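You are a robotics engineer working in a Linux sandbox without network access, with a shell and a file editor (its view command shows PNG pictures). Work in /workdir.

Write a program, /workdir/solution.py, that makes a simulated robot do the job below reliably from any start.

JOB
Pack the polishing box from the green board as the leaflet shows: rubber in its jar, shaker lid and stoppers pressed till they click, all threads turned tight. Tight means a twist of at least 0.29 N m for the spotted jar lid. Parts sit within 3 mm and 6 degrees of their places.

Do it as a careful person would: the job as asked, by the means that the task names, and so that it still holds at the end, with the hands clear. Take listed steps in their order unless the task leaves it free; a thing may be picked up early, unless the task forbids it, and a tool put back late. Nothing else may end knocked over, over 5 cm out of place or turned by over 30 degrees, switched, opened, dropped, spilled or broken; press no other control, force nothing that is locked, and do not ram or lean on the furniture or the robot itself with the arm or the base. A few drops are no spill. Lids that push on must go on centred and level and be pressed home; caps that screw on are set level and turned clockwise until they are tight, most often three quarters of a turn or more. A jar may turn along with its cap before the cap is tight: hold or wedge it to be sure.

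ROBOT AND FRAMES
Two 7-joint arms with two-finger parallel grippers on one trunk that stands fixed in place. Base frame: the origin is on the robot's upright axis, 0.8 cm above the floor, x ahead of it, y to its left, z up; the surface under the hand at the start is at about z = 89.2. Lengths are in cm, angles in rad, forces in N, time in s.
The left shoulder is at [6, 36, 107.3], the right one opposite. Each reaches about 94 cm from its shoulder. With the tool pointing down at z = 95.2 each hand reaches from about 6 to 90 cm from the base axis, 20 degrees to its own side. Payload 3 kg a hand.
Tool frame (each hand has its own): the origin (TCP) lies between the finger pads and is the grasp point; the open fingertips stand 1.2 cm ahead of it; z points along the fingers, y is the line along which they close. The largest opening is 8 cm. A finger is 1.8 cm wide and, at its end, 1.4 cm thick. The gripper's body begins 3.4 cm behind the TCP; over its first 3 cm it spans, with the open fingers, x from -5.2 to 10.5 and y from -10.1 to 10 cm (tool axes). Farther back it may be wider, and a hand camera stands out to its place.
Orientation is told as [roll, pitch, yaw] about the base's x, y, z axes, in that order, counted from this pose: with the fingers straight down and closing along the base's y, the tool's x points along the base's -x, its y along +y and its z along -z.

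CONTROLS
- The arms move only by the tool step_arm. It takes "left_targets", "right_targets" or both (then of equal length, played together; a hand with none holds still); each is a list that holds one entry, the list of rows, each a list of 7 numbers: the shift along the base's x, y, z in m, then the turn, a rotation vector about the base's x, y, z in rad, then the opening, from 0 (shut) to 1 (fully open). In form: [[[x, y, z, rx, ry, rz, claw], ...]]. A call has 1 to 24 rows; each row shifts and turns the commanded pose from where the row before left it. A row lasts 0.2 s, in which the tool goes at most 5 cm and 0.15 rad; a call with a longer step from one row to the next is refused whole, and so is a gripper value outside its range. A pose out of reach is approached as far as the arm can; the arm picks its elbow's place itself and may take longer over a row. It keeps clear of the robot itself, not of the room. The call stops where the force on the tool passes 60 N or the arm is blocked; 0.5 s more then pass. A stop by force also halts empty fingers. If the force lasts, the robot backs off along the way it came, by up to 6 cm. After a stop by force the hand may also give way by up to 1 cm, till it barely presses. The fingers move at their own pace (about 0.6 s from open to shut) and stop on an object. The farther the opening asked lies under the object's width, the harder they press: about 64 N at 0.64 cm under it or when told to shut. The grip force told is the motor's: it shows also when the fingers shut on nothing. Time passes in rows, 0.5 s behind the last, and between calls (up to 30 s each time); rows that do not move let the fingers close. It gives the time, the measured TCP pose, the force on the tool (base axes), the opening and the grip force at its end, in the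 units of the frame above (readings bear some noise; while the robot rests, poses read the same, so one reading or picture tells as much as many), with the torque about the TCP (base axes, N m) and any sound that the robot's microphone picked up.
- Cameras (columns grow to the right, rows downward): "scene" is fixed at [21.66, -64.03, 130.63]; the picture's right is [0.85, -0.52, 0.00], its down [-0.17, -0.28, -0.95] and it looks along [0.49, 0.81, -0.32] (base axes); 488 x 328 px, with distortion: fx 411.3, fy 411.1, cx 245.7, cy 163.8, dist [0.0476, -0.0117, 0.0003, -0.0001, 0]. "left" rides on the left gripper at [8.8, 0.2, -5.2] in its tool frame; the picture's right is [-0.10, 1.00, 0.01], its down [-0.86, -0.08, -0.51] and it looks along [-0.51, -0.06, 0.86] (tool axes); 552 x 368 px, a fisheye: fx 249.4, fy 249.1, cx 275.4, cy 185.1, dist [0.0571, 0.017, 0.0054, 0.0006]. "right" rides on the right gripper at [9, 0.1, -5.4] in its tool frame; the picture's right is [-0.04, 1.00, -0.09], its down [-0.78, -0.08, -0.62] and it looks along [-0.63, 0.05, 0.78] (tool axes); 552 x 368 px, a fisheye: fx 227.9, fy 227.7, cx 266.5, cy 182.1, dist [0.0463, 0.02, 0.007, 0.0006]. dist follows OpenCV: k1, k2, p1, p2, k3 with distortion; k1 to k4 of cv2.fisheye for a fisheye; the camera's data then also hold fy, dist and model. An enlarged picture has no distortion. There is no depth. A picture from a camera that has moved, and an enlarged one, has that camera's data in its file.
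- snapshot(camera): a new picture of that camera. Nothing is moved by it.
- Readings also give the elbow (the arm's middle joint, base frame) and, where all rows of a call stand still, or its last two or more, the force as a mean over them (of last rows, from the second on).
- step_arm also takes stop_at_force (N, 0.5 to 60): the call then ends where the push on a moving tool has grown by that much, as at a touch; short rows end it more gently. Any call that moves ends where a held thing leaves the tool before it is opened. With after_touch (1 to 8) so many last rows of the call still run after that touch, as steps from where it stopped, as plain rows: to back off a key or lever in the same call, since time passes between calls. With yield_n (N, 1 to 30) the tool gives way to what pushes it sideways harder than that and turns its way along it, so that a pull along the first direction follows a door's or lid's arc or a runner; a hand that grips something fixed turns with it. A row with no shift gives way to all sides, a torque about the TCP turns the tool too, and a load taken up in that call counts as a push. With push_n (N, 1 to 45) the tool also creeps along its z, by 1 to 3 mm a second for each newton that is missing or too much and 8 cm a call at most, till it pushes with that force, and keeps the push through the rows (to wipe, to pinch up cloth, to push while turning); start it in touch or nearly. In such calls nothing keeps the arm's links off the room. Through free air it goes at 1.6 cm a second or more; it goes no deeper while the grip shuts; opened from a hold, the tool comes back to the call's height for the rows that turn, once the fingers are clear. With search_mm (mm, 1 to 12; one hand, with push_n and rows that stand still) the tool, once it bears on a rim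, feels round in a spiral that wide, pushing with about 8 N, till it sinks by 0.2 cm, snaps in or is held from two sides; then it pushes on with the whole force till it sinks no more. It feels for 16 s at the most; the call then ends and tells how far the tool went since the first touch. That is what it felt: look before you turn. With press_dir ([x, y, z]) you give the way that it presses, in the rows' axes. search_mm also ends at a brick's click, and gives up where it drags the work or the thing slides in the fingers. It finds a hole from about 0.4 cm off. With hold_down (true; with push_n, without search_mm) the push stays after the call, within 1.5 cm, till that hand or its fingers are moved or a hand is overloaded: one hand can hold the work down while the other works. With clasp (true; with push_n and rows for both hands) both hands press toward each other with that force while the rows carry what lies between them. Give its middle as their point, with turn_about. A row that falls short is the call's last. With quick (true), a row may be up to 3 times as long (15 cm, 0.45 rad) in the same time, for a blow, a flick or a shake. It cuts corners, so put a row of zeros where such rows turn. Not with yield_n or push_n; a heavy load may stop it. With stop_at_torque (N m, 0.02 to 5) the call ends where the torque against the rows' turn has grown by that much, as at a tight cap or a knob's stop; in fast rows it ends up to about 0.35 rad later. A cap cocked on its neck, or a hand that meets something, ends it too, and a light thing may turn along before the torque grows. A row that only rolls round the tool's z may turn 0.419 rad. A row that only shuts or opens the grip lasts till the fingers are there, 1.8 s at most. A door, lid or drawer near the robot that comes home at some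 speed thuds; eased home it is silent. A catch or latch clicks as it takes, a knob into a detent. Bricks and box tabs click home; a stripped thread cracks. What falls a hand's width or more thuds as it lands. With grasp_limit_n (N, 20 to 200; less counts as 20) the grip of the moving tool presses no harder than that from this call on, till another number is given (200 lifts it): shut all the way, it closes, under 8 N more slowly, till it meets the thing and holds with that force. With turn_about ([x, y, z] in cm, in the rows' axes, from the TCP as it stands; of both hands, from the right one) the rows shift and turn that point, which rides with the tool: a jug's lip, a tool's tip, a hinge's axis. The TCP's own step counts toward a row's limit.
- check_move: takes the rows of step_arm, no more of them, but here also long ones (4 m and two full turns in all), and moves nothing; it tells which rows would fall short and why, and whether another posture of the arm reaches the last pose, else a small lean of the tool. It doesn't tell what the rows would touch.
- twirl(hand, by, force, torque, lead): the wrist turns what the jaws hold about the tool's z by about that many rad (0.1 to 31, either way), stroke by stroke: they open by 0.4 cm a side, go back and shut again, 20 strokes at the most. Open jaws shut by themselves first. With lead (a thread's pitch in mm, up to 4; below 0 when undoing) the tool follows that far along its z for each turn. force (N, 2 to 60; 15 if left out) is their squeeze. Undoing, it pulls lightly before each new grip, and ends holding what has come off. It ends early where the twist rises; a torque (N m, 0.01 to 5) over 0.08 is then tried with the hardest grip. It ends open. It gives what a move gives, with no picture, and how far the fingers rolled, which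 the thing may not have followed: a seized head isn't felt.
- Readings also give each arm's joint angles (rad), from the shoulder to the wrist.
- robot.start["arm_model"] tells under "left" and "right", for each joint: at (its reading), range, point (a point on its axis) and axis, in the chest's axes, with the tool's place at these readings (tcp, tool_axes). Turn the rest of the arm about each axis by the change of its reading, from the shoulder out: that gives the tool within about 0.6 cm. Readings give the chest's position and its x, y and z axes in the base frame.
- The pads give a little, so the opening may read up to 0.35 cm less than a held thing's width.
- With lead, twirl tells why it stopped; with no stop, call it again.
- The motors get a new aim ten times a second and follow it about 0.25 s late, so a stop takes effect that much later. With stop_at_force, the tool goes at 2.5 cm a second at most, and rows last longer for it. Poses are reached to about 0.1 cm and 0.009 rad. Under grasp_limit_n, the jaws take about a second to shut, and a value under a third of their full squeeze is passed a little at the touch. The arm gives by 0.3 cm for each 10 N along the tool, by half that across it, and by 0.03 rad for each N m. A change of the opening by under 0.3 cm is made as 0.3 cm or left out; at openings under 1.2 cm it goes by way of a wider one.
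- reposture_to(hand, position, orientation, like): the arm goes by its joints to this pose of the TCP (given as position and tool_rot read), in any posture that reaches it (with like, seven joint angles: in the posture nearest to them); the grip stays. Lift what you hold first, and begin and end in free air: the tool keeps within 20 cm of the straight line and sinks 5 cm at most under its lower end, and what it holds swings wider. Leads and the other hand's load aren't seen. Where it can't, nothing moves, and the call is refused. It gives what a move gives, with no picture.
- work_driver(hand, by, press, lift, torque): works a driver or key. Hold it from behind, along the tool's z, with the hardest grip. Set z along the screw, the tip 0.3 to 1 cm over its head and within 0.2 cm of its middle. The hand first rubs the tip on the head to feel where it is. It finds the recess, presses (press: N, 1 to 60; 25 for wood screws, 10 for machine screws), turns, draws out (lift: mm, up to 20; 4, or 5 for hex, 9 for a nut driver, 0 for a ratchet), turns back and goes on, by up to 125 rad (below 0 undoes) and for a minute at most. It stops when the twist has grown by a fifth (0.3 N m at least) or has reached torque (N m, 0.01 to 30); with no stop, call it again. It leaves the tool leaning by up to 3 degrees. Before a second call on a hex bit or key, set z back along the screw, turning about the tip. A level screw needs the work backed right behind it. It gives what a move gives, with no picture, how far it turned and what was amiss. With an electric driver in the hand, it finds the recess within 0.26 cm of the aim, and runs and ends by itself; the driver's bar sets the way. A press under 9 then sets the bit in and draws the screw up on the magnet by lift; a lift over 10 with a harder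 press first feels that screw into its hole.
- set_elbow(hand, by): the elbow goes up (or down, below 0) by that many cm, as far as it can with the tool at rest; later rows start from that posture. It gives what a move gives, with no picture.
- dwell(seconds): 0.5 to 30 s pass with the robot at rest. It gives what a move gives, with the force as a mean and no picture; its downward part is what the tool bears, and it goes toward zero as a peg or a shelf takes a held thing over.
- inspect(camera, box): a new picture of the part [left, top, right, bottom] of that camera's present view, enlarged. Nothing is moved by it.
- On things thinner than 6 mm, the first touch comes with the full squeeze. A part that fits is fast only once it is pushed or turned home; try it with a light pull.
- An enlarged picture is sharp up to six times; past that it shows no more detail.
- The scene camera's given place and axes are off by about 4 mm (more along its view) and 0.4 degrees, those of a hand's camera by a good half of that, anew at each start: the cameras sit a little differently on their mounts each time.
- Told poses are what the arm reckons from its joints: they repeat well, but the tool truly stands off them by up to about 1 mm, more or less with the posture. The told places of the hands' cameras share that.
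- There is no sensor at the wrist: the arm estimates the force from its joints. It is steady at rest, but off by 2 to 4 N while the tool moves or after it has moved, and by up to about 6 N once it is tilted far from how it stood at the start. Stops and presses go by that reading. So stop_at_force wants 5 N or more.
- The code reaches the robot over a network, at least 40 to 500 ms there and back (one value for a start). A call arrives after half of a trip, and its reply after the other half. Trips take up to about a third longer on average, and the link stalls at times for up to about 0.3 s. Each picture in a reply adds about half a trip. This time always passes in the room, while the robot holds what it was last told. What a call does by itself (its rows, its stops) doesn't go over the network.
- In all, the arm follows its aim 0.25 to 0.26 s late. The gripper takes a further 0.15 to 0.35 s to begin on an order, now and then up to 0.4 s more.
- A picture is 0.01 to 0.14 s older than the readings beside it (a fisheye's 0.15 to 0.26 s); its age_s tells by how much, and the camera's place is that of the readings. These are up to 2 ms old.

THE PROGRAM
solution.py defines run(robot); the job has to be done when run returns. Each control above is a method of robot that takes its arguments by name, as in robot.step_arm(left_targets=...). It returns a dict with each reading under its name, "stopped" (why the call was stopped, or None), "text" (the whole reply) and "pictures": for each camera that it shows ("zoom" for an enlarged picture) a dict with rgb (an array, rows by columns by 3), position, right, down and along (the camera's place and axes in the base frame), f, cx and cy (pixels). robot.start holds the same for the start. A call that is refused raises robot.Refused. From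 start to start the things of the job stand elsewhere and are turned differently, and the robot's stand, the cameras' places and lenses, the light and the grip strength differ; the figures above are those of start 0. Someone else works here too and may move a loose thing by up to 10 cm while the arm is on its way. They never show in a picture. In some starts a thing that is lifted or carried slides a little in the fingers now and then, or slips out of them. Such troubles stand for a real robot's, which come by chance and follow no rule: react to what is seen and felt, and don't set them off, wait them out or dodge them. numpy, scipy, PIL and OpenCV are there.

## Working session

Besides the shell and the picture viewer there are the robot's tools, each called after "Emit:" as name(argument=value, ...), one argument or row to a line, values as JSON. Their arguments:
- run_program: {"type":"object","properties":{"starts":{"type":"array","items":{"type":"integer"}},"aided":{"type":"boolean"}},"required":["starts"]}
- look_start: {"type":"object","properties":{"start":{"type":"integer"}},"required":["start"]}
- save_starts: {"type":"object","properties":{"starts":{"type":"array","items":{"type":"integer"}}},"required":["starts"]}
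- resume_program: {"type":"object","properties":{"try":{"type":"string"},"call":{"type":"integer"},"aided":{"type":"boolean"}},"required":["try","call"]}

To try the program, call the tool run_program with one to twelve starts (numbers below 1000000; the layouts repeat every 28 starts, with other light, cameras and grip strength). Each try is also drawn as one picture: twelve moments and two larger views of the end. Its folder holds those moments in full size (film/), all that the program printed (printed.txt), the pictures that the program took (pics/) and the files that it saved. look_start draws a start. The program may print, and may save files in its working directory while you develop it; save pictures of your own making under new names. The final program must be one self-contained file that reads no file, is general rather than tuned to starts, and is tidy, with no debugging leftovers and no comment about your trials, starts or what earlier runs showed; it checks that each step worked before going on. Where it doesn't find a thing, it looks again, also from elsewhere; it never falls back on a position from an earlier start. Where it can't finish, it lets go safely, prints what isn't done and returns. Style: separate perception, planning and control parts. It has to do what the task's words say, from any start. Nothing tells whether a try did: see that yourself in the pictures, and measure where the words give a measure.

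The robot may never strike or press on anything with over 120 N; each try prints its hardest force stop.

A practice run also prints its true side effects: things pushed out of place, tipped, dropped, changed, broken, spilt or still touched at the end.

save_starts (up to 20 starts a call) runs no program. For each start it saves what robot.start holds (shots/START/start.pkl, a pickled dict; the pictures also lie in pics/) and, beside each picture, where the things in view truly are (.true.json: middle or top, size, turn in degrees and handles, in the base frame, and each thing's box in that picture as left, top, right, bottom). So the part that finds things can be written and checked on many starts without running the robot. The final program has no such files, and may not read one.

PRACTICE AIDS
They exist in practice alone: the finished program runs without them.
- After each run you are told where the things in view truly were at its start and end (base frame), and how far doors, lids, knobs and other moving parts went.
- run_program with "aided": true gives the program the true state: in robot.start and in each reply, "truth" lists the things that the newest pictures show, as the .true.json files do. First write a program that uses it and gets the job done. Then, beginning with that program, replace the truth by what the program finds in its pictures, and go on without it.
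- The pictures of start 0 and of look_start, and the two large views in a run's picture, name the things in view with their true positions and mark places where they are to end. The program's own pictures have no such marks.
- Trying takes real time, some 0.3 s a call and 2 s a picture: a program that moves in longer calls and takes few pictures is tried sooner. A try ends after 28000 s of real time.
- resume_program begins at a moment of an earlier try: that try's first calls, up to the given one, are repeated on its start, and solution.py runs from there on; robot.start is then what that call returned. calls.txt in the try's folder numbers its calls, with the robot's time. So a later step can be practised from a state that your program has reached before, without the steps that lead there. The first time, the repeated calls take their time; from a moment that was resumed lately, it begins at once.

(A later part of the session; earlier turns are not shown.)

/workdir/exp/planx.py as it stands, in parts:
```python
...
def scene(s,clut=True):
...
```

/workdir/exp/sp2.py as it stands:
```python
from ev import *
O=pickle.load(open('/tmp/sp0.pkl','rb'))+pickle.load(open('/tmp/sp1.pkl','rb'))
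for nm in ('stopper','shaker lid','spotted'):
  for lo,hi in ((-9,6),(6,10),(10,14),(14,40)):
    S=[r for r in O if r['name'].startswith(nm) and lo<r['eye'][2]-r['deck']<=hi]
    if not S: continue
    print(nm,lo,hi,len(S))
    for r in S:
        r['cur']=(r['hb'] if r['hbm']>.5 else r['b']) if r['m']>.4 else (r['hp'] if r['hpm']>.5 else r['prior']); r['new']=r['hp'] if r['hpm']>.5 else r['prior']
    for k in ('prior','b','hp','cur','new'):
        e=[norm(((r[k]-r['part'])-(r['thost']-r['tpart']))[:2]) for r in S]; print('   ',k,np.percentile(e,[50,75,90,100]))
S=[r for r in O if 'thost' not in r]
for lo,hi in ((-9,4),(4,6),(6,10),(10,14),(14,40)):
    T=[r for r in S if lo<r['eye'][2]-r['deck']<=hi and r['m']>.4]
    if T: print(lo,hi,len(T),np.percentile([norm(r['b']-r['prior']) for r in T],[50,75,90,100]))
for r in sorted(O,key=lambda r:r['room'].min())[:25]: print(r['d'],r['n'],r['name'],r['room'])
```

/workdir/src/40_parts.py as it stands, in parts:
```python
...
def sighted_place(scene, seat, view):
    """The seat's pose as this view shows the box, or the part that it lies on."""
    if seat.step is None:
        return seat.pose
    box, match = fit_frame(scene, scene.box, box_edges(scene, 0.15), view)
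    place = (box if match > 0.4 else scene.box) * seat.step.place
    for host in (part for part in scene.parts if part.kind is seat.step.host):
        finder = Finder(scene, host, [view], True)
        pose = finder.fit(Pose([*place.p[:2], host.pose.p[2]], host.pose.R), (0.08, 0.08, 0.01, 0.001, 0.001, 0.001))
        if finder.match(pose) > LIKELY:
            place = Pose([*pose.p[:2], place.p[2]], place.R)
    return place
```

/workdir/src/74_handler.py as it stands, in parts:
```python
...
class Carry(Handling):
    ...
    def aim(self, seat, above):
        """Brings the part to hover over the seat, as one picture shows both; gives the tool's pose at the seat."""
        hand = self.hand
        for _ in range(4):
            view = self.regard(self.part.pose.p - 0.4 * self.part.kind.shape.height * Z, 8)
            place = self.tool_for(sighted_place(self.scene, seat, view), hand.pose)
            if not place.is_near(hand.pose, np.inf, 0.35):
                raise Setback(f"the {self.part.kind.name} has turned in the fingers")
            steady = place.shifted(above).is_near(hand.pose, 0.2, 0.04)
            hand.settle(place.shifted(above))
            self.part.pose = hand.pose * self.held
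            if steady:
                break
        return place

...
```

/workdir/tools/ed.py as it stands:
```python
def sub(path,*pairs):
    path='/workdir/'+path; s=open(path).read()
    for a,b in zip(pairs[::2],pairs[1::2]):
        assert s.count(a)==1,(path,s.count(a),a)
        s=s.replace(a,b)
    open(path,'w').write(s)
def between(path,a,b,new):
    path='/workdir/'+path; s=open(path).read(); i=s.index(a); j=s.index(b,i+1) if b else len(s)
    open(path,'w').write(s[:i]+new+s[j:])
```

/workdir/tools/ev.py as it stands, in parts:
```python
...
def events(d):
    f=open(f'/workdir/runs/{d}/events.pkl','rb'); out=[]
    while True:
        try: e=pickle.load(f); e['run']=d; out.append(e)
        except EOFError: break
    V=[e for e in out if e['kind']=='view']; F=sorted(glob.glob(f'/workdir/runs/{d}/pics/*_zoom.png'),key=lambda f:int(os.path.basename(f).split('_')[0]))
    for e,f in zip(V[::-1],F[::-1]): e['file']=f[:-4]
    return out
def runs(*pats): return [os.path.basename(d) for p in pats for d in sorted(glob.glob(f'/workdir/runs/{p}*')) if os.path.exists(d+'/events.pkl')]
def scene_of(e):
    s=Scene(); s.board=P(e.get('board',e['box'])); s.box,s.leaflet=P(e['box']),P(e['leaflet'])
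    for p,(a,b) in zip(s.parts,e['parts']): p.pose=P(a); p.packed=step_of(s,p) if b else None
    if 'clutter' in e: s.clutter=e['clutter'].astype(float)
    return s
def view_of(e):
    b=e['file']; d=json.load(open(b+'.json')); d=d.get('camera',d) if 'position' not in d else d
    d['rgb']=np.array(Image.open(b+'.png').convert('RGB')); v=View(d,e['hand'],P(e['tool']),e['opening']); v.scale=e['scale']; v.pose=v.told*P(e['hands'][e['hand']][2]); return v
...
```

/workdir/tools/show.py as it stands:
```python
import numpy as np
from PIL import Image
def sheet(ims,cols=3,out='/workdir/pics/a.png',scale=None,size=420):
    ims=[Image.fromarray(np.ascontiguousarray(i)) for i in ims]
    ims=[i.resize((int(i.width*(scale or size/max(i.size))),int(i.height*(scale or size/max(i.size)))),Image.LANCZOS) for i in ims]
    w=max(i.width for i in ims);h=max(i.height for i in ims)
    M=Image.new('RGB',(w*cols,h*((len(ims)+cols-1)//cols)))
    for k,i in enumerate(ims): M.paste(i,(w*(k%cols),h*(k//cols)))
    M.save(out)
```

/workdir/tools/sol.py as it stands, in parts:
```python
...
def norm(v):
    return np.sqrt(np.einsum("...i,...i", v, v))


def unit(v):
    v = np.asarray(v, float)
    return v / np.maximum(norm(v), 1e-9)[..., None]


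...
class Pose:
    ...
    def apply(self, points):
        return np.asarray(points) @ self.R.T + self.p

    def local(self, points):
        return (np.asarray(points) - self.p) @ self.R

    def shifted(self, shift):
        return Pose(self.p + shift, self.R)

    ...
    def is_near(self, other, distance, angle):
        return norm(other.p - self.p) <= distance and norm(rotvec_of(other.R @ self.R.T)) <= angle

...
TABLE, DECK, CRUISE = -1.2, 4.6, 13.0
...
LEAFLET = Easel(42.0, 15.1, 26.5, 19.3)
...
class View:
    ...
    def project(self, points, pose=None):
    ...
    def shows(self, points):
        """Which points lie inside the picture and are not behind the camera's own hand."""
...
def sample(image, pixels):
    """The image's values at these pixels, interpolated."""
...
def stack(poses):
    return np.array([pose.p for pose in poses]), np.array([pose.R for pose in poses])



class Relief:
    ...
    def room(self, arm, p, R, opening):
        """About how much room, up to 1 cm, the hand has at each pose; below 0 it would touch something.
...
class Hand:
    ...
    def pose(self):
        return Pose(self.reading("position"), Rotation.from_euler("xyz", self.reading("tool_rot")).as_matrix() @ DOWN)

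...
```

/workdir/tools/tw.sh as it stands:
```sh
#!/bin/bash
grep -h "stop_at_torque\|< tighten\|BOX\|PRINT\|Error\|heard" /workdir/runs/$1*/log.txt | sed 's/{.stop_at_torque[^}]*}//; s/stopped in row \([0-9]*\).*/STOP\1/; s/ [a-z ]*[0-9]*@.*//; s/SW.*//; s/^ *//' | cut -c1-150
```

```bash
cd /workdir && sed -i "s/key=lambda r:r\['room'\].min())\[:25\]/key=lambda r:r['room'][0])[:12]/" exp/sp2.py && ./py exp/sp2.py | tail -12; cat > /tmp/e2.py <<'E'
from ed import *
sub('src/40_parts.py',
'''    """The seat's pose as this view shows the box, or the part that it lies on."""''','''    """The seat's pose as this view shows the box, which takes a view from well above, or the part that it lies on."""''',
'''    place = (box if match > 0.4 else scene.box) * seat.step.place
''','''    steep = scene.box.local(view.pose.p)[2] > DECK + (12 if seat.step.host else 5)
    place = (box if steep and match > 0.4 else scene.box) * seat.step.place
''')
sub('src/74_handler.py',
'''            if not place.is_near(hand.pose, np.inf, 0.35):''','''            room = self.relief.room(hand.model, *stack([place.shifted(above)]), hand.width)[0]
            if room < -0.2 or not place.is_near(hand.pose, np.inf, 0.35):''')
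E
./py /tmp/e2.py; grep -n "jar@\|lid@" runs/037_start112/log.txt | sed -n 1,30p | sed 's/F \[.*w [0-9.]*//' | cut -c1-220; tools/tw.sh 037 | cut -c1-250
```

```text
037_start113 617 stopper of the spirit bottle [-1.64 -2.51]
037_start113 635 stopper of the spirit bottle [-1.62 -2.46]
037_start113 625 stopper of the spirit bottle [-1.61 -2.5 ]
037_start113 620 stopper of the spirit bottle [-1.61 -2.5 ]
037_start113 631 stopper of the spirit bottle [-1.39 -2.31]
029_start94 507 stopper of the oil bottle [0.5 0.4]
029_start94 512 stopper of the oil bottle [0.5 0.4]
036_start96 755 stopper of the spirit bottle [0.5 0.3]
036_start96 758 stopper of the spirit bottle [0.5 0.3]
029_start93 399 shellac stick [0.5 0.5]
036_start88 506 shellac stick [0.5 0.5]
036_start88 725 stopper of the spirit bottle [0.5  0.25]
67:  65 148s l16 [68.99, 51.16, 109.57] [0.0, 0.13, 0.18]    jar@[69.0, 51.1, 105.9] y-79.0 t0
68:  66 152s l18 [66.29, 22.59, 104.42] [0.0, 0.13, -0.42]    jar@[66.2, 22.6, 100.8] y-113.0 t0
72:  68 155s l4 [66.53, 22.55, 103.07] [0.0, 0.13, -0.42]    jar@[66.5, 22.5, 99.4] y-113.0 t0
77:   70 160s l24 [66.59, 22.53, 99.7] [0.0, 0.13, -0.42] lies on the row's line, as far along as the tool got jar@[66.5, 22.5, 96.0] y-113.0 t0
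125:  99 215s l8 [74.45, 40.8, 98.01] [-0.01, 0.01, 0.35]    spotted jar lid@[74.3, 40.7, 96.9] y110.0 t0
126:  100 220s l21 [66.55, 22.63, 103.67] [0.0, 0.01, -1.11]    spotted jar lid@[66.5, 22.7, 102.5] y26.0 t0
130:  102 223s l5 [66.6, 22.58, 102.22] [0.0, 0.0, -1.11]    spotted jar lid@[66.5, 22.6, 101.1] y26.0 t0
134:  104 224s l2 [66.54, 22.43, 102.11] [0.0, 0.01, -1.11]    spotted jar lid@[66.4, 22.4, 101.0] y26.0 t0
136:  106 227s l2 [66.59, 22.58, 102.09] [0.0, 0.0, -1.11]    spotted jar lid@[66.5, 22.6, 101.0] y26.0 t0
139:   108 231s l19 [66.59, 22.53, 101.19] [-0.01, 0.01, -1.11] lies on the row's line, as far along as the tool got spotted jar lid@[66.5, 22.5, 100.1] y26.0 t0
140:   109 240s l4 [66.36, 22.3, 100.53] [0.02, 0.02, -1.1] the measured one jar@[66.3, 22.4, 96.1] y-105.0 t1 spotted jar lid@[66.3, 22.3, 99.4] y27.0 t1
142:  110 242s l2 [66.36, 22.3, 100.53] [0.02, 0.02, -1.1]    jar@[66.4, 22.5, 96.0] y-106.0 t0 spotted jar lid@[66.4, 22.5, 99.4] y26.0 t0
161:  124 265s l5 [66.72, 22.58, 100.5] [0.0, 0.0, 1.0]  {'push_n': 18}  jar@[66.6, 22.4, 96.0] y-111.0 t0 spotted jar lid@[66.6, 22.4, 99.3] y-2.0 t0
168:  131 278s l5 [66.58, 22.43, 100.26] [0.01, 0.01, -2.5]  {'push_n': 18}  spotted jar lid@[66.6, 22.5, 99.1] y157.0 t0
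188:    151 314s l2 [66.95, 22.42, 100.5] [0.04, -0.01, 1.5]    jar@[66.7, 22.5, 96.1] y-152.0 t2 spotted jar lid@[66.8, 22.5, 99.2] y100.0 t2
190:    153 317s l2 [67.21, 22.36, 100.57] [0.09, -0.02, 1.5]    jar@[66.8, 22.5, 96.2] y-152.0 t5 spotted jar lid@[67.0, 22.4, 99.2] y100.0 t5
192:    155 319s l2 [67.52, 22.33, 100.59] [0.15, -0.03, 1.5]    jar@[66.8, 22.4, 96.3] y-152.0 t8 spotted jar lid@[67.3, 22.4, 99.3] y100.0 t8
195:    158 323s l2 [67.75, 22.26, 100.65] [0.19, -0.04, 1.5]    jar@[66.9, 22.4, 96.3] y-151.0 t11 spotted jar lid@[67.5, 22.3, 99.3] y100.0 t11
200:    163 329s l2 [68.03, 22.22, 100.57] [0.27, -0.05, 1.5]    spotted jar lid@[67.7, 22.3, 99.4] y100.0 t13
203:   165 331s l2 [68.09, 22.17, 100.57] [0.28, -0.04, 1.42]    jar@[67.0, 22.4, 96.4] y-151.0 t14
213:   175 343s l2 [67.64, 22.33, 100.5] [0.2, 0.04, 1.06]    jar@[66.9, 22.5, 96.3] y-154.0 t10 spotted jar lid@[67.4, 22.4, 99.3] y75.0 t10
215:   177 346s l2 [67.15, 22.52, 100.42] [0.12, 0.02, 1.06]    jar@[66.7, 22.6, 96.2] y-155.0 t5 rubber@[66.6, 22.5, 95.9] y129.0 t5 spotted jar lid@[67.0, 22.6, 99.2] y75.0 t5
217:   179 348s l2 [66.63, 22.68, 100.32] [0.04, 0.0, 1.06]    jar@[66.5, 22.7, 96.0] y-155.0 t1 rubber@[66.5, 22.6, 95.8] y129.0 t1 spotted jar lid@[66.5, 22.7, 99.1] y74.0 t1
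221:   183 354s l2 [66.69, 22.72, 100.35] [0.04, 0.01, 1.06]    jar@[66.6, 22.5, 96.0] y-155.0 t0 rubber@[66.5, 22.4, 95.8] y135.0 t0 spotted jar lid@[66.6, 22.5, 99.1] y74.0 t0
277:  222 428s l6 [90.54, 38.65, 94.01] [-0.01, -0.39, -0.17]    shaker lid@[90.7, 38.5, 92.7] y156.0 t0
278:  223 433s l24 [69.89, 20.49, 103.59] [-0.07, -0.26, -2.03]    shaker lid@[69.7, 20.4, 102.2] y47.0 t11
279:  224 436s l9 [64.71, 15.88, 101.71] [0.0, -0.39, -2.51]    shaker lid@[64.5, 15.7, 100.4] y22.0 t3
283:  226 438s l5 [64.95, 16.24, 100.25] [0.0, -0.44, -2.52]    shaker lid@[64.6, 16.0, 98.9] y22.0 t1
291:   231 445s l17 [64.91, 16.27, 99.32] [0.0, -0.44, -2.52] lies on the row's line, as far along as the tool got shaker lid@[64.6, 16.1, 98.0] y22.0 t1
292:   232 448s l4 [64.85, 16.24, 98.69] [-0.01, -0.45, -2.51] the measured one shaker lid@[64.5, 16.0, 97.4] y22.0 t0
< wedge BOX -13 [-0.35, -1.01, 0.16] [0.0, -1.0, 24.0] [61.06, 8.57, 101.95]
< tighten 0.59 [0.0, 0.0, -25.0] rel 226.0
BOX [0.44, 0.37, 0.45, 0.38, 0.43, 0.45, 0.34, 0.38, 0.4, 0.35, 0.61, 0.59]
234 430s l4 [58.05, 2.39, 100.46] [0.01, -0.01, -1.3] F [-9.0, 8.0, 45.0] Mz 0.1 w 0.0 {'push_n': 45.0} heard:
491 949s l13 [68.2, 7.6, 105.41] [0.0, 0.0, -1.3] F [2.0, 2.0, 0.0] Mz 0.13 w 0.0 {'stop_at_force': 6.0} heard: snap|STOP13
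516 1003s r13 [66.34, 0.63, 105.44] [0.0, 0.0, 1.32] F [0.0, 1.0, 0.0] Mz 0.06 w 0.0 {'stop_at_force': 6.0} heard: snap|STOP13
546 1062s l13 [64.73, -5.96, 105.41] [0.0, 0.0, -1.47] F [2.0, 1.0, 0.0] Mz 0.03 w 0.0 {'stop_at_force': 6.0} heard: snap|STOP13
PRINT The box is packed.
PRINT Looking again: the left arm stopped on its way.
< wedge BOX -14 [-0.42, -1.37, -0.03] [0.0, 1.0, 25.0] [64.72, 8.57, 100.95]
< tighten 0.88 [0.0, 0.0, -25.0] rel 41.0
BOX [0.36, 0.46, 0.39, 0.36, 1.18]
314 561s l4 [62.03, 2.17, 99.35] [0.01, -0.01, -1.39] F [-6.0, 6.0, 45.0] Mz 0.01 w 0.0 {'push_n': 45.0} heard:
475 856s l4 [71.63, 8.21, 104.23] [0.01, 0.0, -1.21] F [-3.0, 0.0, 22.0] Mz 0.32 w 0.0 {'push_n': 25} heard: snap
497 899s l4 [70.42, 1.05, 104.25] [0.01, 0.0, -1.22] F [-1.0, 1.0, 23.0] Mz 0.06 w 0.0 {'push_n': 25} heard: snap
529 952s r4 [69.37, -5.54, 104.2] [-0.02, -0.01, 1.24] F [0.0, -2.0, 22.0] Mz 0.03 w 0.0 {'push_n': 25} heard:
PRINT The box is packed.
< wedge BOX -10 [-0.35, -1.08, 0.1] [-2.0, 2.0, 25.0] [70.19, 8.6, 100.45]
< tighten 0.35 [0.0, 0.0, -25.0] rel 315.0
BOX [0.28, 0.19, 0.22, 0.28, 0.37, 0.23, 0.33, 0.27, 0.36, 0.33, 0.19, 0.33, 0.33, 0.44, 0.38, 0.36, 0.25, 0.23, 0.29, 0.61]
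< wedge BOX -11 [-0.27, -0.95, 0.15] [-2.0, 0.0, 14.0] [70.27, 8.62, 100.39]
< tighten 0.81 [0.0, 0.0, -16.0] rel 315.0
BOX [0.92]
261 452s l4 [66.84, 2.73, 98.76] [0.02, 0.0, -1.36] F [-8.0, 7.0, 44.0] Mz 0.1 w 0.0 {'push_n': 45.0} heard: snap
423 781s r4 [77.54, 7.32, 103.92] [0.0, -0.38, 0.57] F [-6.0, -3.0, 42.0] Mz -0.14 w 0.0 {'push_n': 45.0} heard: snap
452 836s r4 [75.44, 0.61, 103.84] [0.0, -0.2, 0.56] F [-6.0, -4.0, 43.0] Mz -0.15 w 0.0 {'push_n': 45.0} heard:
476 875s r4 [73.03, -6.08, 103.71] [-0.02, -0.01, 1.26] F [-4.0, -6.0, 44.0] Mz -0.04 w 0.0 {'push_n': 45.0} heard: snap
PRINT The box is packed.
PRINT Looking again: the left arm stopped on its way.
< wedge BOX -13 [-0.38, -1.26, 0.31] [-2.0, 0.0, 24.0] [62.77, 21.06, 100.45]
< tighten 0.84 [0.0, 0.0, -25.0] rel 295.0
BOX [0.31, 0.42, 0.48, 0.58, 0.53, 0.61, 0.66, 0.63, 0.66, 1.31]
251 422s l4 [59.94, 14.5, 99.01] [0.01, 0.0, -1.1] F [-11.0, 7.0, 45.0] Mz 0.02 w 0.0 {'push_n': 45.0} heard:
408 712s l4 [69.92, 20.09, 103.89] [0.02, -0.01, -1.09] F [-8.0, 4.0, 44.0] Mz 0.03 w 0.0 {'push_n': 45.0} heard: snap
434 753s l4 [68.33, 12.94, 103.85] [0.02, -0.01, -1.09] F [-4.0, 5.0, 44.0] Mz 0.13 w 0.0 {'push_n': 45.0} heard:
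492 865s l4 [66.92, 6.33, 103.87] [0.02, -0.02, -1.27] F [-3.0, 3.0, 45.0] Mz 0.1 w 0.0 {'push_n': 45.0} heard: snap
PRINT The box is packed.
< wedge BOX -12 [-0.69, -0.74, 0.2] [-3.0, 0.0, 24.0] [70.07, 22.46, 101.17]
< tighten 0.76 [0.0, 0.0, -25.0] rel 88.0
BOX [0.57, 0.75, 0.66, 0.62, 0.54, 0.78, 0.9, 1.09]
268 435s l13 [67.12, 15.92, 99.73] [-0.01, 0.0, -1.06] F [0.0, 2.0, 1.0] Mz 0.27 w 0.0 {'stop_at_force': 6.0} heard: snap|STOP13
PRINT Looking again: the shellac stick is not where it was.
461 782s l4 [77.25, 21.47, 104.51] [0.01, -0.01, -0.91] F [-1.0, 1.0, 22.0] Mz 0.34 w 0.0 {'push_n': 25} heard: snap
486 823s l4 [75.65, 14.32, 104.51] [0.01, -0.01, -1.08] F [0.0, 2.0, 22.0] Mz 0.27 w 0.0 {'push_n': 25} heard:
511 872s r4 [74.44, 7.08, 103.59] [0.02, 1.2, -1.42] F [0.0, 2.0, 1.0] Mz 0.09 w 1.9 {'push_n': 12, 'search_mm': 3} the right tool went since the firs
PRINT The box is packed.
< wedge BOX -16 [-0.25, -1.03, 0.04] [-2.0, 0.0, 24.0] [68.03, 22.22, 100.57]
< tighten 0.62 [0.0, 0.0, -25.0] rel 229.0
BOX [0.31, 0.33, 0.31, 0.38, 0.47, 0.5, 0.54, 0.5, 0.54, 0.59, 0.67]
247 474s l4 [64.76, 15.87, 99.05] [0.02, 0.0, -1.13] F [-6.0, 5.0, 43.0] Mz 0.11 w 0.0 {'push_n': 45.0} heard:
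PRINT Looking again: the shellac stick was missed.
501 979s l4 [74.63, 21.1, 103.93] [0.01, -0.01, -0.94] F [-2.0, 1.0, 23.0] Mz 0.14 w 0.0 {'push_n': 25} heard:
526 1027s l13 [72.88, 14.13, 103.95] [0.0, 0.0, -1.12] F [3.0, 1.0, 1.0] Mz 0.08 w 0.0 {'stop_at_force': 6.0} heard: snap|STOP13
552 1094s l4 [71.3, 7.56, 103.93] [0.01, -0.01, -1.12] F [0.0, 4.0, 23.0] Mz 0.02 w 0.0 {'push_n': 25} heard:
PRINT The box is packed.
< wedge BOX -18 [-0.18, -0.18, 0.12] [0.0, 1.0, 24.0] [64.13, 6.86, 100.1]
< tighten 0.1 [0.0, 0.0, -25.0] rel 192.0
BOX [0.21, 0.29, 0.42, 0.41, 0.29, 0.33, 0.29, 0.34, 0.39, 0.34, 0.32, 0.32, 0.35, 0.38, 0.4, 0.34, 0.35, 0.17, 0.29, 0.4]
< wedge BOX -13 [-0.53, -0.82, -0.12] [2.0, 0.0, 15.0] [64.29, 6.78, 100.47]
< tighten 0.71 [0.0, 0.0, -16.0] rel 184.0
BOX [0.33, 0.41, 0.43, 0.41, 0.53, 0.96, 0.67]
283 564s l4 [60.15, 0.93, 98.8] [0.02, -0.01, -1.29] F [-6.0, 4.0, 42.0] Mz 0.28 w 0.0 {'push_n': 45.0} heard:
546 1159s l4 [70.79, 4.29, 103.69] [0.01, 0.0, -1.3] F [-4.0, 2.0, 24.0] Mz 0.11 w 0.0 {'push_n': 25} heard: snap
637 1373s r4 [68.38, -3.37, 102.46] [-0.04, -1.25, 2.24] F [-2.0, 1.0, 4.0] Mz -0.26 w 1.89 {'push_n': 12, 'search_mm': 3} the right tool went since t
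700 1515s l4 [65.0, -8.48, 103.67] [0.01, -0.01, -1.46] F [-1.0, 1.0, 24.0] Mz 0.11 w 0.0 {'push_n': 25} heard:
PRINT The box is packed.
< wedge BOX -12 [-0.6, -1.02, 0.02] [1.0, -2.0, 24.0] [62.35, 7.2, 100.81]
< tighten 0.79 [0.0, 0.0, -25.0] rel 20.0
BOX [0.05, -0.07, 0.0, 0.11, 0.09, 0.65, 0.69]
PRINT Planning anew: the shaker lid has shifted.
PRINT Looking again: the left arm stopped on its way.
275 528s l4 [59.62, 0.92, 99.21] [0.01, -0.01, -1.23] F [-2.0, 2.0, 23.0] Mz -0.01 w 0.0 {'push_n': 25} heard:
459 887s l19 [69.41, 6.78, 103.18] [0.0, -0.13, -2.27] F [-1.0, 1.0, 1.0] Mz -0.09 w 1.94 {'stop_at_force': 6.0} heard: snap|STOP17
490 947s l4 [68.18, -0.36, 104.07] [0.01, -0.01, -1.4] F [-2.0, 1.0, 23.0] Mz -0.17 w 0.0 {'push_n': 25} heard: snap
515 1006s l4 [67.02, -6.86, 104.05] [0.01, 0.0, -1.4] F [0.0, 3.0, 23.0] Mz -0.08 w 0.0 {'push_n': 25} heard:
PRINT The box is packed.
< wedge BOX -12 [-0.45, -0.69, -0.22] [1.0, 0.0, 25.0] [67.61, 4.68, 102.11]
< tighten 0.69 [0.0, 0.0, -25.0] rel 54.0
BOX [0.07, 0.15, 0.18, 0.25, 0.27, 0.24, 0.27, 0.18, 0.25, 0.24, 0.2, 0.45, 0.82]
376 664s l4 [64.24, -1.42, 100.48] [0.02, 0.0, -1.34] F [-5.0, 2.0, 44.0] Mz -0.11 w 0.0 {'push_n': 45.0} heard:
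PRINT Looking again: the left arm stopped on its way.
598 1088s l4 [74.54, 3.37, 105.35] [0.01, -0.02, -1.17] F [-5.0, 2.0, 42.0] Mz 0.05 w 0.0 {'push_n': 45.0} heard: snap
624 1136s r4 [72.42, -3.54, 105.33] [-0.02, -0.01, 1.27] F [-4.0, 1.0, 42.0] Mz -0.01 w 0.0 {'push_n': 45.0} heard:
649 1177s r4 [70.53, -9.96, 105.35] [-0.01, -0.01, 1.1] F [-3.0, 1.0, 44.0] Mz 0.07 w 0.0 {'push_n': 45.0} heard:
PRINT The box is packed.
< wedge BOX -17 [-0.53, -0.54, 0.21] [-2.0, 1.0, 25.0] [64.25, 6.82, 100.27]
< tighten 0.74 [0.0, 0.0, -25.0] rel 203.0
BOX [0.35, 0.18, 0.31, 0.27, 0.29, 0.41, 0.43, 0.28, 0.36, 0.41, 0.67, 0.93]
237 468s l4 [59.87, 1.05, 98.77] [0.01, -0.01, -1.29] F [-6.0, 5.0, 43.0] Mz 0.06 w 0.0 {'push_n': 45.0} heard:
467 958s l4 [70.54, 4.63, 102.67] [0.0, 0.0, -1.28] F [1.0, 2.0, 2.0] Mz 0.09 w 1.94 {'push_n': 12, 'search_mm': 3} the left tool went since the first
547 1107s r4 [67.8, -2.1, 103.67] [-0.01, -0.01, 1.33] F [-2.0, -4.0, 24.0] Mz 0.01 w 0.0 {'push_n': 25} heard:
603 1229s l4 [65.02, -8.24, 103.64] [0.01, 0.0, -1.46] F [0.0, 2.0, 23.0] Mz -0.03 w 0.0 {'push_n': 25} heard:
PRINT The box is packed.
< wedge BOX -11 [-0.62, -1.01, -0.04] [2.0, -2.0, 23.0] [63.77, -5.9, 101.16]
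< tighten 0.38 [0.0, 0.0, -25.0] rel 18.0
BOX [0.21, 0.2, 0.12, 0.16, 0.21, 0.17, 0.24, 0.09, -0.01, 0.15, 0.3, 0.18, 0.33, 0.24, 0.12, 0.24, 0.14, 0.29, 0.3, 0.2]
< wedge BOX -11 [-0.63, -1.12, -0.05] [0.0, -1.0, 14.0] [63.7, -5.97, 101.22]
< tighten 0.79 [0.0, 0.0, -16.0] rel 15.0
BOX [0.34, 0.35, 0.48, 0.35, 0.28, 0.17, -0.03, 0.24, 0.16, 0.09, 0.05, 0.4, 0.61, 0.94]
407 768s l4 [59.62, -11.18, 99.72] [0.01, -0.01, -1.51] F [-4.0, 4.0, 24.0] Mz -0.06 w 0.0 {'push_n': 25} heard:
707 1278s r4 [70.62, -8.27, 104.48] [-0.01, 0.0, 1.11] F [-3.0, 0.0, 24.0] Mz 0.06 w 0.0 {'push_n': 25} heard:
PRINT Planning anew: the stopper has shifted.
734 1329s r4 [67.44, -14.78, 104.48] [-0.01, 0.0, 1.11] F [-2.0, 0.0, 24.0] Mz 0.23 w 0.0 {'push_n': 25} heard:
773 1395s r4 [64.37, -20.88, 104.47] [-0.01, 0.0, 1.1] F [-4.0, -2.0, 24.0] Mz 0.15 w 0.0 {'push_n': 25} heard:
PRINT The box is packed.
PRINT Looking again: the rubber is not where it was.
< wedge BOX -11 [-0.44, -1.01, -0.16] [-2.0, 2.0, 25.0] [73.4, 18.49, 101.57]
< tighten 0.74 [0.0, 0.0, -25.0] rel 226.0
BOX [0.01, 0.08, 0.16, 0.29, 0.33, 0.32, 0.28, 0.25, 0.27, 0.43, 0.43, 0.48, 0.44, 0.46, 0.48, 0.81, 0.83]
309 573s l4 [70.08, 12.26, 99.89] [0.01, -0.01, -1.15] F [-6.0, 4.0, 42.0] Mz 0.14 w 0.0 {'push_n': 45.0} heard:
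514 961s l4 [80.29, 17.0, 104.77] [0.01, -0.01, -0.99] F [-6.0, 4.0, 43.0] Mz 0.21 w 0.0 {'push_n': 45.0} heard: snap
542 1025s r4 [78.32, 9.99, 104.96] [0.0, -0.56, 0.58] F [-1.0, -4.0, 43.0] Mz 0.02 w 0.0 {'push_n': 45.0} heard: snap
600 1145s r4 [76.55, 3.79, 104.92] [0.0, -0.38, 0.58] F [1.0, -3.0, 42.0] Mz 0.13 w 0.0 {'push_n': 45.0} heard: snap
PRINT The box is packed.
```

```bash
cd /workdir && cat > exp/leaf9.py <<'E'
from ev import *
ims=[]
for d in runs('037')[:8]:
    EE=events(d); s=scene_of(EE[-1]); c=s.leaflet.apply(LEAFLET.corners)
    u,w=np.meshgrid(np.linspace(0,1,700),np.linspace(1,0,500)); pts=c[0]+u[...,None]*(c[1]-c[0])+w[...,None]*(c[3]-c[0])
    img=np.zeros((500,700,3),np.float32); q=np.zeros((500,700))
    for e in EE:
        if e['kind']=='view' and e['stack'][-1] in('survey','follow_box','review','locate'):
            v=view_of(e); m=v.shows(pts[::10,::10].reshape(-1,3)).reshape(50,70)
            if m.mean()<.1: continue
            m=cv2.resize(cv2.erode(m.astype(np.uint8),np.ones((5,5))),(700,500),interpolation=cv2.INTER_NEAREST)
            r=pts-v.pose.p; n=unit(np.cross(c[1]-c[0],c[3]-c[0])); k=m*v.focal[0]/norm(r)*abs(unit(r)@n)
            b=k>q; img[b]=sample(v.rgb,v.project(pts))[b]; q[b]=k[b]
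    ims.append(img.astype(np.uint8))
sheet(ims,cols=2,size=700)
E
./py exp/leaf9.py
```

```text
(no output)
```

View /workdir/pics/a.png

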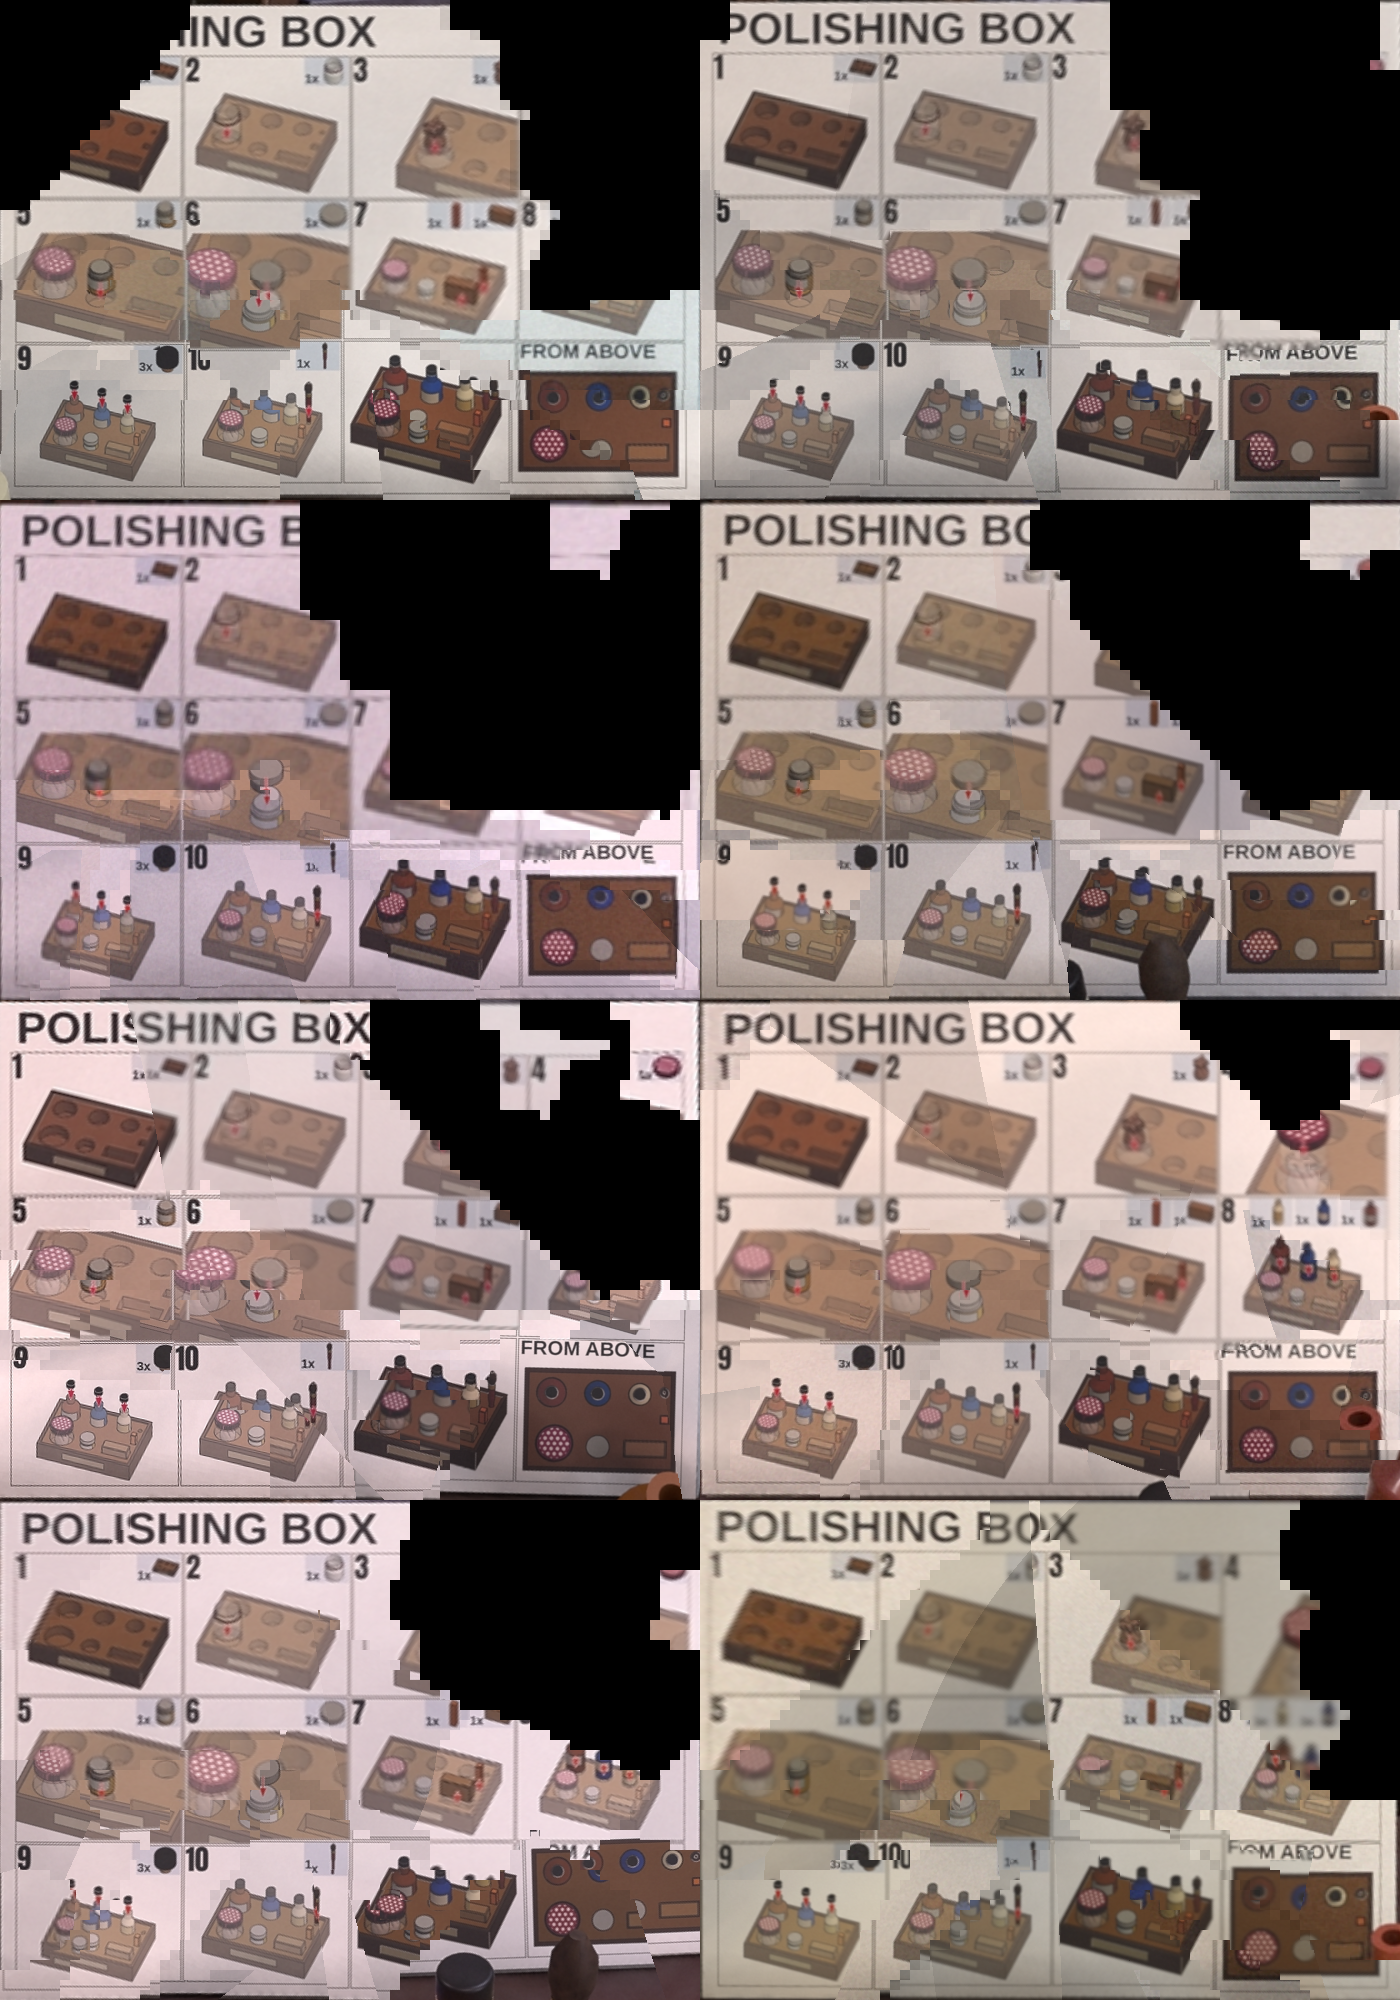

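```bash
cd /workdir && awk 'length>120{print FILENAME":"FNR": "$0}' src/*.py
```

```text
src/25_kit.py:35: RACK_HOLES = [Level((x, -8.8), (1.2,), 0.4, 1.4) for x in (15.5, 19.5, 23.5)] + [Level((-25.5, -8.8), (1.05,), 0.1, 2.6)]
src/25_kit.py:118:             for height, offset, pitch in itertools.product(band.heights, band.offsets, np.radians(np.arange(-180, 180, 7.5))):
src/25_kit.py:152:                           (1.0, 3.9, "cloth"), (1.55, 4.8, "frill"), (1.55, 5.1, "frill"), (0, 4.9, "frill")], height=5.4),
src/25_kit.py:160:              [Band(1.3, (0, 6), (5.0, 5.5, 5.9), (0.0, 0.45, 0.8), 0.65), Band(1.3, (0, 6), (3.5, 4.8, 6.0), (0.95,), 0.65),
src/25_kit.py:205:         return Level(self.pocket.centre, size[:1] if isinstance(shape, Lathe) else size, self.place.p[2] + shape.height / 2)
src/28_scene.py:18:         self.parts = [Part(kind) for kind in (SPIRIT, OIL, POLISH, JAR_LID, BLOCK, STICK, SHAKER, JAR, SHAKER_LID, BRUSH,
src/28_scene.py:89:             hidden |= crosses_box(frame.local(points), frame.local(eye), [*(centre - half), TABLE], [*(centre + half), area.height - 0.5])
src/30_view.py:108:             layers.append(cv2.GaussianBlur(cv2.dilate((255 * layer).astype(np.uint8), disc(slack - 1)), (0, 0), 0.5 * slack))
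src/35_box.py:28:     return joined([area.edge(area.height, spacing) for area in RACKS] + [hole.edge(hole.rim, spacing) for hole in RACK_HOLES]
src/35_box.py:106:         inner, outer = (sample(view.smooth[..., 0], view.project(pose.apply((points + step * inward)[seen]) + shifts[:, None]))
src/35_box.py:131:         return np.concatenate([clear * np.sum((view.project(pose.apply(local), view.told * offset) - found) * across, -1)
src/40_parts.py:34:         view.maps["fixed"] = view.stencil(np.vstack([scene.frame(area).apply(area.edge(z, 0.05)[0]) for area, z in edges]), 0.15)
src/40_parts.py:127:             poses = (pose for votes, pose in guesses if votes > max(0.35 * self.kind.clarity, 0.7 * guesses[0][0]) and self.has_room(pose))
src/40_parts.py:129:                 score, pose = Finder(self.scene, self.part, [view for view in self.views if view.frames(pose.p)]).refine(pose)
src/40_parts.py:140:         floors += [(area, area.height, area.covers(places - np.sign(places - area.centre))) for area in (BOARD, *RACKS, INSET)]
src/40_parts.py:141:         spots = np.vstack([self.scene.frame(area).apply(np.insert(places[these], 2, z, 1)) for area, z, these in floors])
src/40_parts.py:192:         poses = [self.scene.frame(hole) * Pose([*hole.centre, hole.height + self.kind.shape.height / 2]) for hole in HOLES]
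src/40_parts.py:227:         scored += [(self.match(pose) * (0.9 if np.ptp(ground) > 0.1 and self.is_stable(pose) else 0.7), pose) for pose in slants]
src/40_parts.py:248:         seated, caught = (self.match(self.fit(pose.shifted(rise * Z), (0.1, 0.1, 0.1, 0.02, 0.02, 0.02))) for rise in (0, depth))
src/45_clutter.py:8:     points = points[(KDTree(known[::3]).query(points, distance_upper_bound=1.5)[0] > 1.2) & (points[:, 2] > scene.ground(points) + 0.8)]
src/45_clutter.py:20:         image = cv2.warpPerspective(np.log(cv2.blur(source.smooth[..., 0], (3, 3)) + 15), warp @ np.diag([2.0, 2.0, 1.0]),
src/45_clutter.py:22:         return image, local_mean(image), np.sqrt(np.maximum(local_mean(image ** 2) - local_mean(image) ** 2, 0) + 0.03 ** 2)
src/50_arm.py:98:         return [Pose(start.p + t * (end.p - start.p), tool_axes(lean0 + t * (lean1 - lean0), spin0 + t * (spin1 - spin0)))
src/55_relief.py:18:             cv2.fillPoly(self.heights, [(rim - 0.5 * np.sign(rim - rim.mean(0)))[:, ::-1].astype(np.int32)], area.height)
src/55_relief.py:52:         return np.maximum(*(self.sinkage(p + side * half, R, FINGER_CLOUD * [1, side, 1], *margins) for side in (-1, 1)))
src/55_relief.py:56:         return np.any([self.finger_sinkage(p, R, width + share * (opening - width), 0)[0] > 0 for share in (0, 0.35, 0.7)], 0)
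src/55_relief.py:66:         body = np.minimum(margins[:, None], -0.6 * self.sinkage(p[near], R[near], BODY_CLOUD, 0.5, 0.75, 1.0, 2.0)).max(0)
src/55_relief.py:68:         links = np.max([np.minimum(0.3 * margin ** 1.7, -0.4 * self.depth(cloud, margin).max(1)) for margin in (1.0, 2.0)], 0)
src/58_plan.py:75:     held = Pose(held.p, axes).turned(shortest_turn(axes @ planned.R[1], Y), PAD_MIDDLE * Z + (held.p[1] - planned.p[1]) * Y)
src/58_plan.py:105:             costs.append(np.where(room > LEAST_ROOM, strain + extra + 0.2 / room.clip(LEAST_ROOM) - 0.2, BLOCKED + 1 - room))
src/58_plan.py:118:             rise[these] = (self.relief.finger_sinkage(p[these], R[these], opening[these], 0.25)[0] + 0.17).clip(0, seat.short)
src/58_plan.py:128:         limits = np.c_[np.minimum(0.17, 0.4 / widths), np.minimum(0.25, 0.7 / widths), np.minimum(2, (WIDEST - widths) / 2 - 0.15),
src/58_plan.py:136:             tried = (changes[k] + spread * random.standard_normal((480, 6)) * (random.random((480, 6)) < 0.6)).clip(-1, 1)
src/58_plan.py:140:             p = middles[k] - PAD_MIDDLE * R[:, :, 2] + aside[:, None] * R[:, :, 1] + ahead[:, None] * np.cross(R[:, :, 1], Z)
src/58_plan.py:144:             pinched = np.where(hindered, *(relief.pinches(p, R, opening, widths[k]) for relief in (self.cleared, self.relief)))
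src/58_plan.py:185:         for height, places in ((0, grid(steps(-25, 25, 1), steps(-9, 9, 1))), (TABLE, grid(steps(-24, 35, 1), steps(-19, 6, 1)))):
src/58_plan.py:187:             rooms.append(cv2.distanceTransform(bare, cv2.DIST_L2, 5).reshape(-1)[self.relief.cells(*places.T)] * Relief.CELL)
src/58_plan.py:194:             appeal = np.where(room > 2, room.clip(0, 7) - 0.5 * (stretch - 76).clip(0) - 0.04 * norm(spots - self.part.pose.p), -np.inf)
src/58_plan.py:201:                     if appeal.max() > -5 and self.relief.depth(skin, 1.0).max() < 0.05 and np.ptp(self.scene.ground(skin)) < 0.05:
src/58_plan.py:225:                     moves += [replace(first, reaches=first.reaches + second.reaches, cost=first.cost + second.cost + detour)
src/58_plan.py:278:         moves = (move for pose in self.resting_poses(reserved) for move in self.carries(self.picks, self.seat_at(pose))[:4])
src/60_route.py:45:     cost = postures.cost + 5 * angle_between(ATTITUDES @ GAZE, sight) + insist * angle_between(ATTITUDES[:, :, 0], like[:, 0])
src/60_route.py:61:              for options in (planner.options(hand, Seat(part.pose, 2.0)) for hand in arms) for row, grasp in enumerate(grasps)]
src/60_route.py:72:         runs, count = ndimage.label(np.isfinite(postures.cost) & (relief.room(arm, *stack(poses), opening) > LEAST_ROOM))
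src/60_route.py:74:             plans.append((postures.cost.min() - 0.1 * np.sum(runs == run), hand, list(itertools.compress(poses, runs == run))))
src/70_hand.py:133:             marks.append(min(marks[-1] + (0.12 if any(-0.7 < marks[-1] - at < 0.35 for at in contacts) else 0.4), length))
src/72_lookout.py:54:         hand.go(sum(self.body.way(hand, Pose(spot, tool_axes(0 * Z, heading_of(spot - hand.model.shoulder)))), []), rest=1)
src/72_lookout.py:95:         """Finds the part anew: at the first sighting that is likely enough after its mishaps, or else at the best one."""
src/72_lookout.py:122:             if step and part.kind not in (RUBBER, *hosts) and not Finder(scene, part, views, True).shows_down(2 * step.depth):
src/74_handler.py:17:         """Whether the fingers' ways in and out are free, and the arm itself agrees that it gets to the pick and the place."""
src/74_handler.py:47:         for tool in (centred.toward(reach.tool, share) for share in (0, 0.5, 1) if part.pose.is_near(planned, 0.8, 0.3)):
src/74_handler.py:64:             hand.follow([end.shifted(hand.aim.p - start.p)], 0.4, push_n=np.clip(hand.force[2] + 8, 5, 14), press_dir=[0, 0, -1])
src/74_handler.py:123:         _, across, down = route(hand.model, self.relief, hand.aim, self.tool_for(seat.pose, place).shifted(above + 1.5 * Z), self.laden(self.held))
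src/74_handler.py:151:         """Lowers the part by feel, searching round where it catches; tells whether it came to bear at the right depth."""
src/78_job.py:44:         pairs = [(step, part) for step in pending for part in self.scene.parts if part.kind is step.kind and not part.packed]
```

```bash
cd /workdir && ls && wc -l src/*.py && awk 'length>120{print FILENAME":"FNR": "length}' src/*.py | wc -l
```

```text
bak
exp
pics
py
runs
shots
solution.py
src
start0
tools
    17 src/00_head.py
   101 src/10_geometry.py
   181 src/20_shapes.py
    46 src/24_hand.py
   220 src/25_kit.py
    93 src/28_scene.py
   132 src/30_view.py
   136 src/35_box.py
   320 src/40_parts.py
    35 src/45_clutter.py
   104 src/50_arm.py
    70 src/55_relief.py
   320 src/58_plan.py
    75 src/60_route.py
   229 src/70_hand.py
   125 src/72_lookout.py
   187 src/74_handler.py
   118 src/76_finish.py
    95 src/78_job.py
  2604 total
55
```

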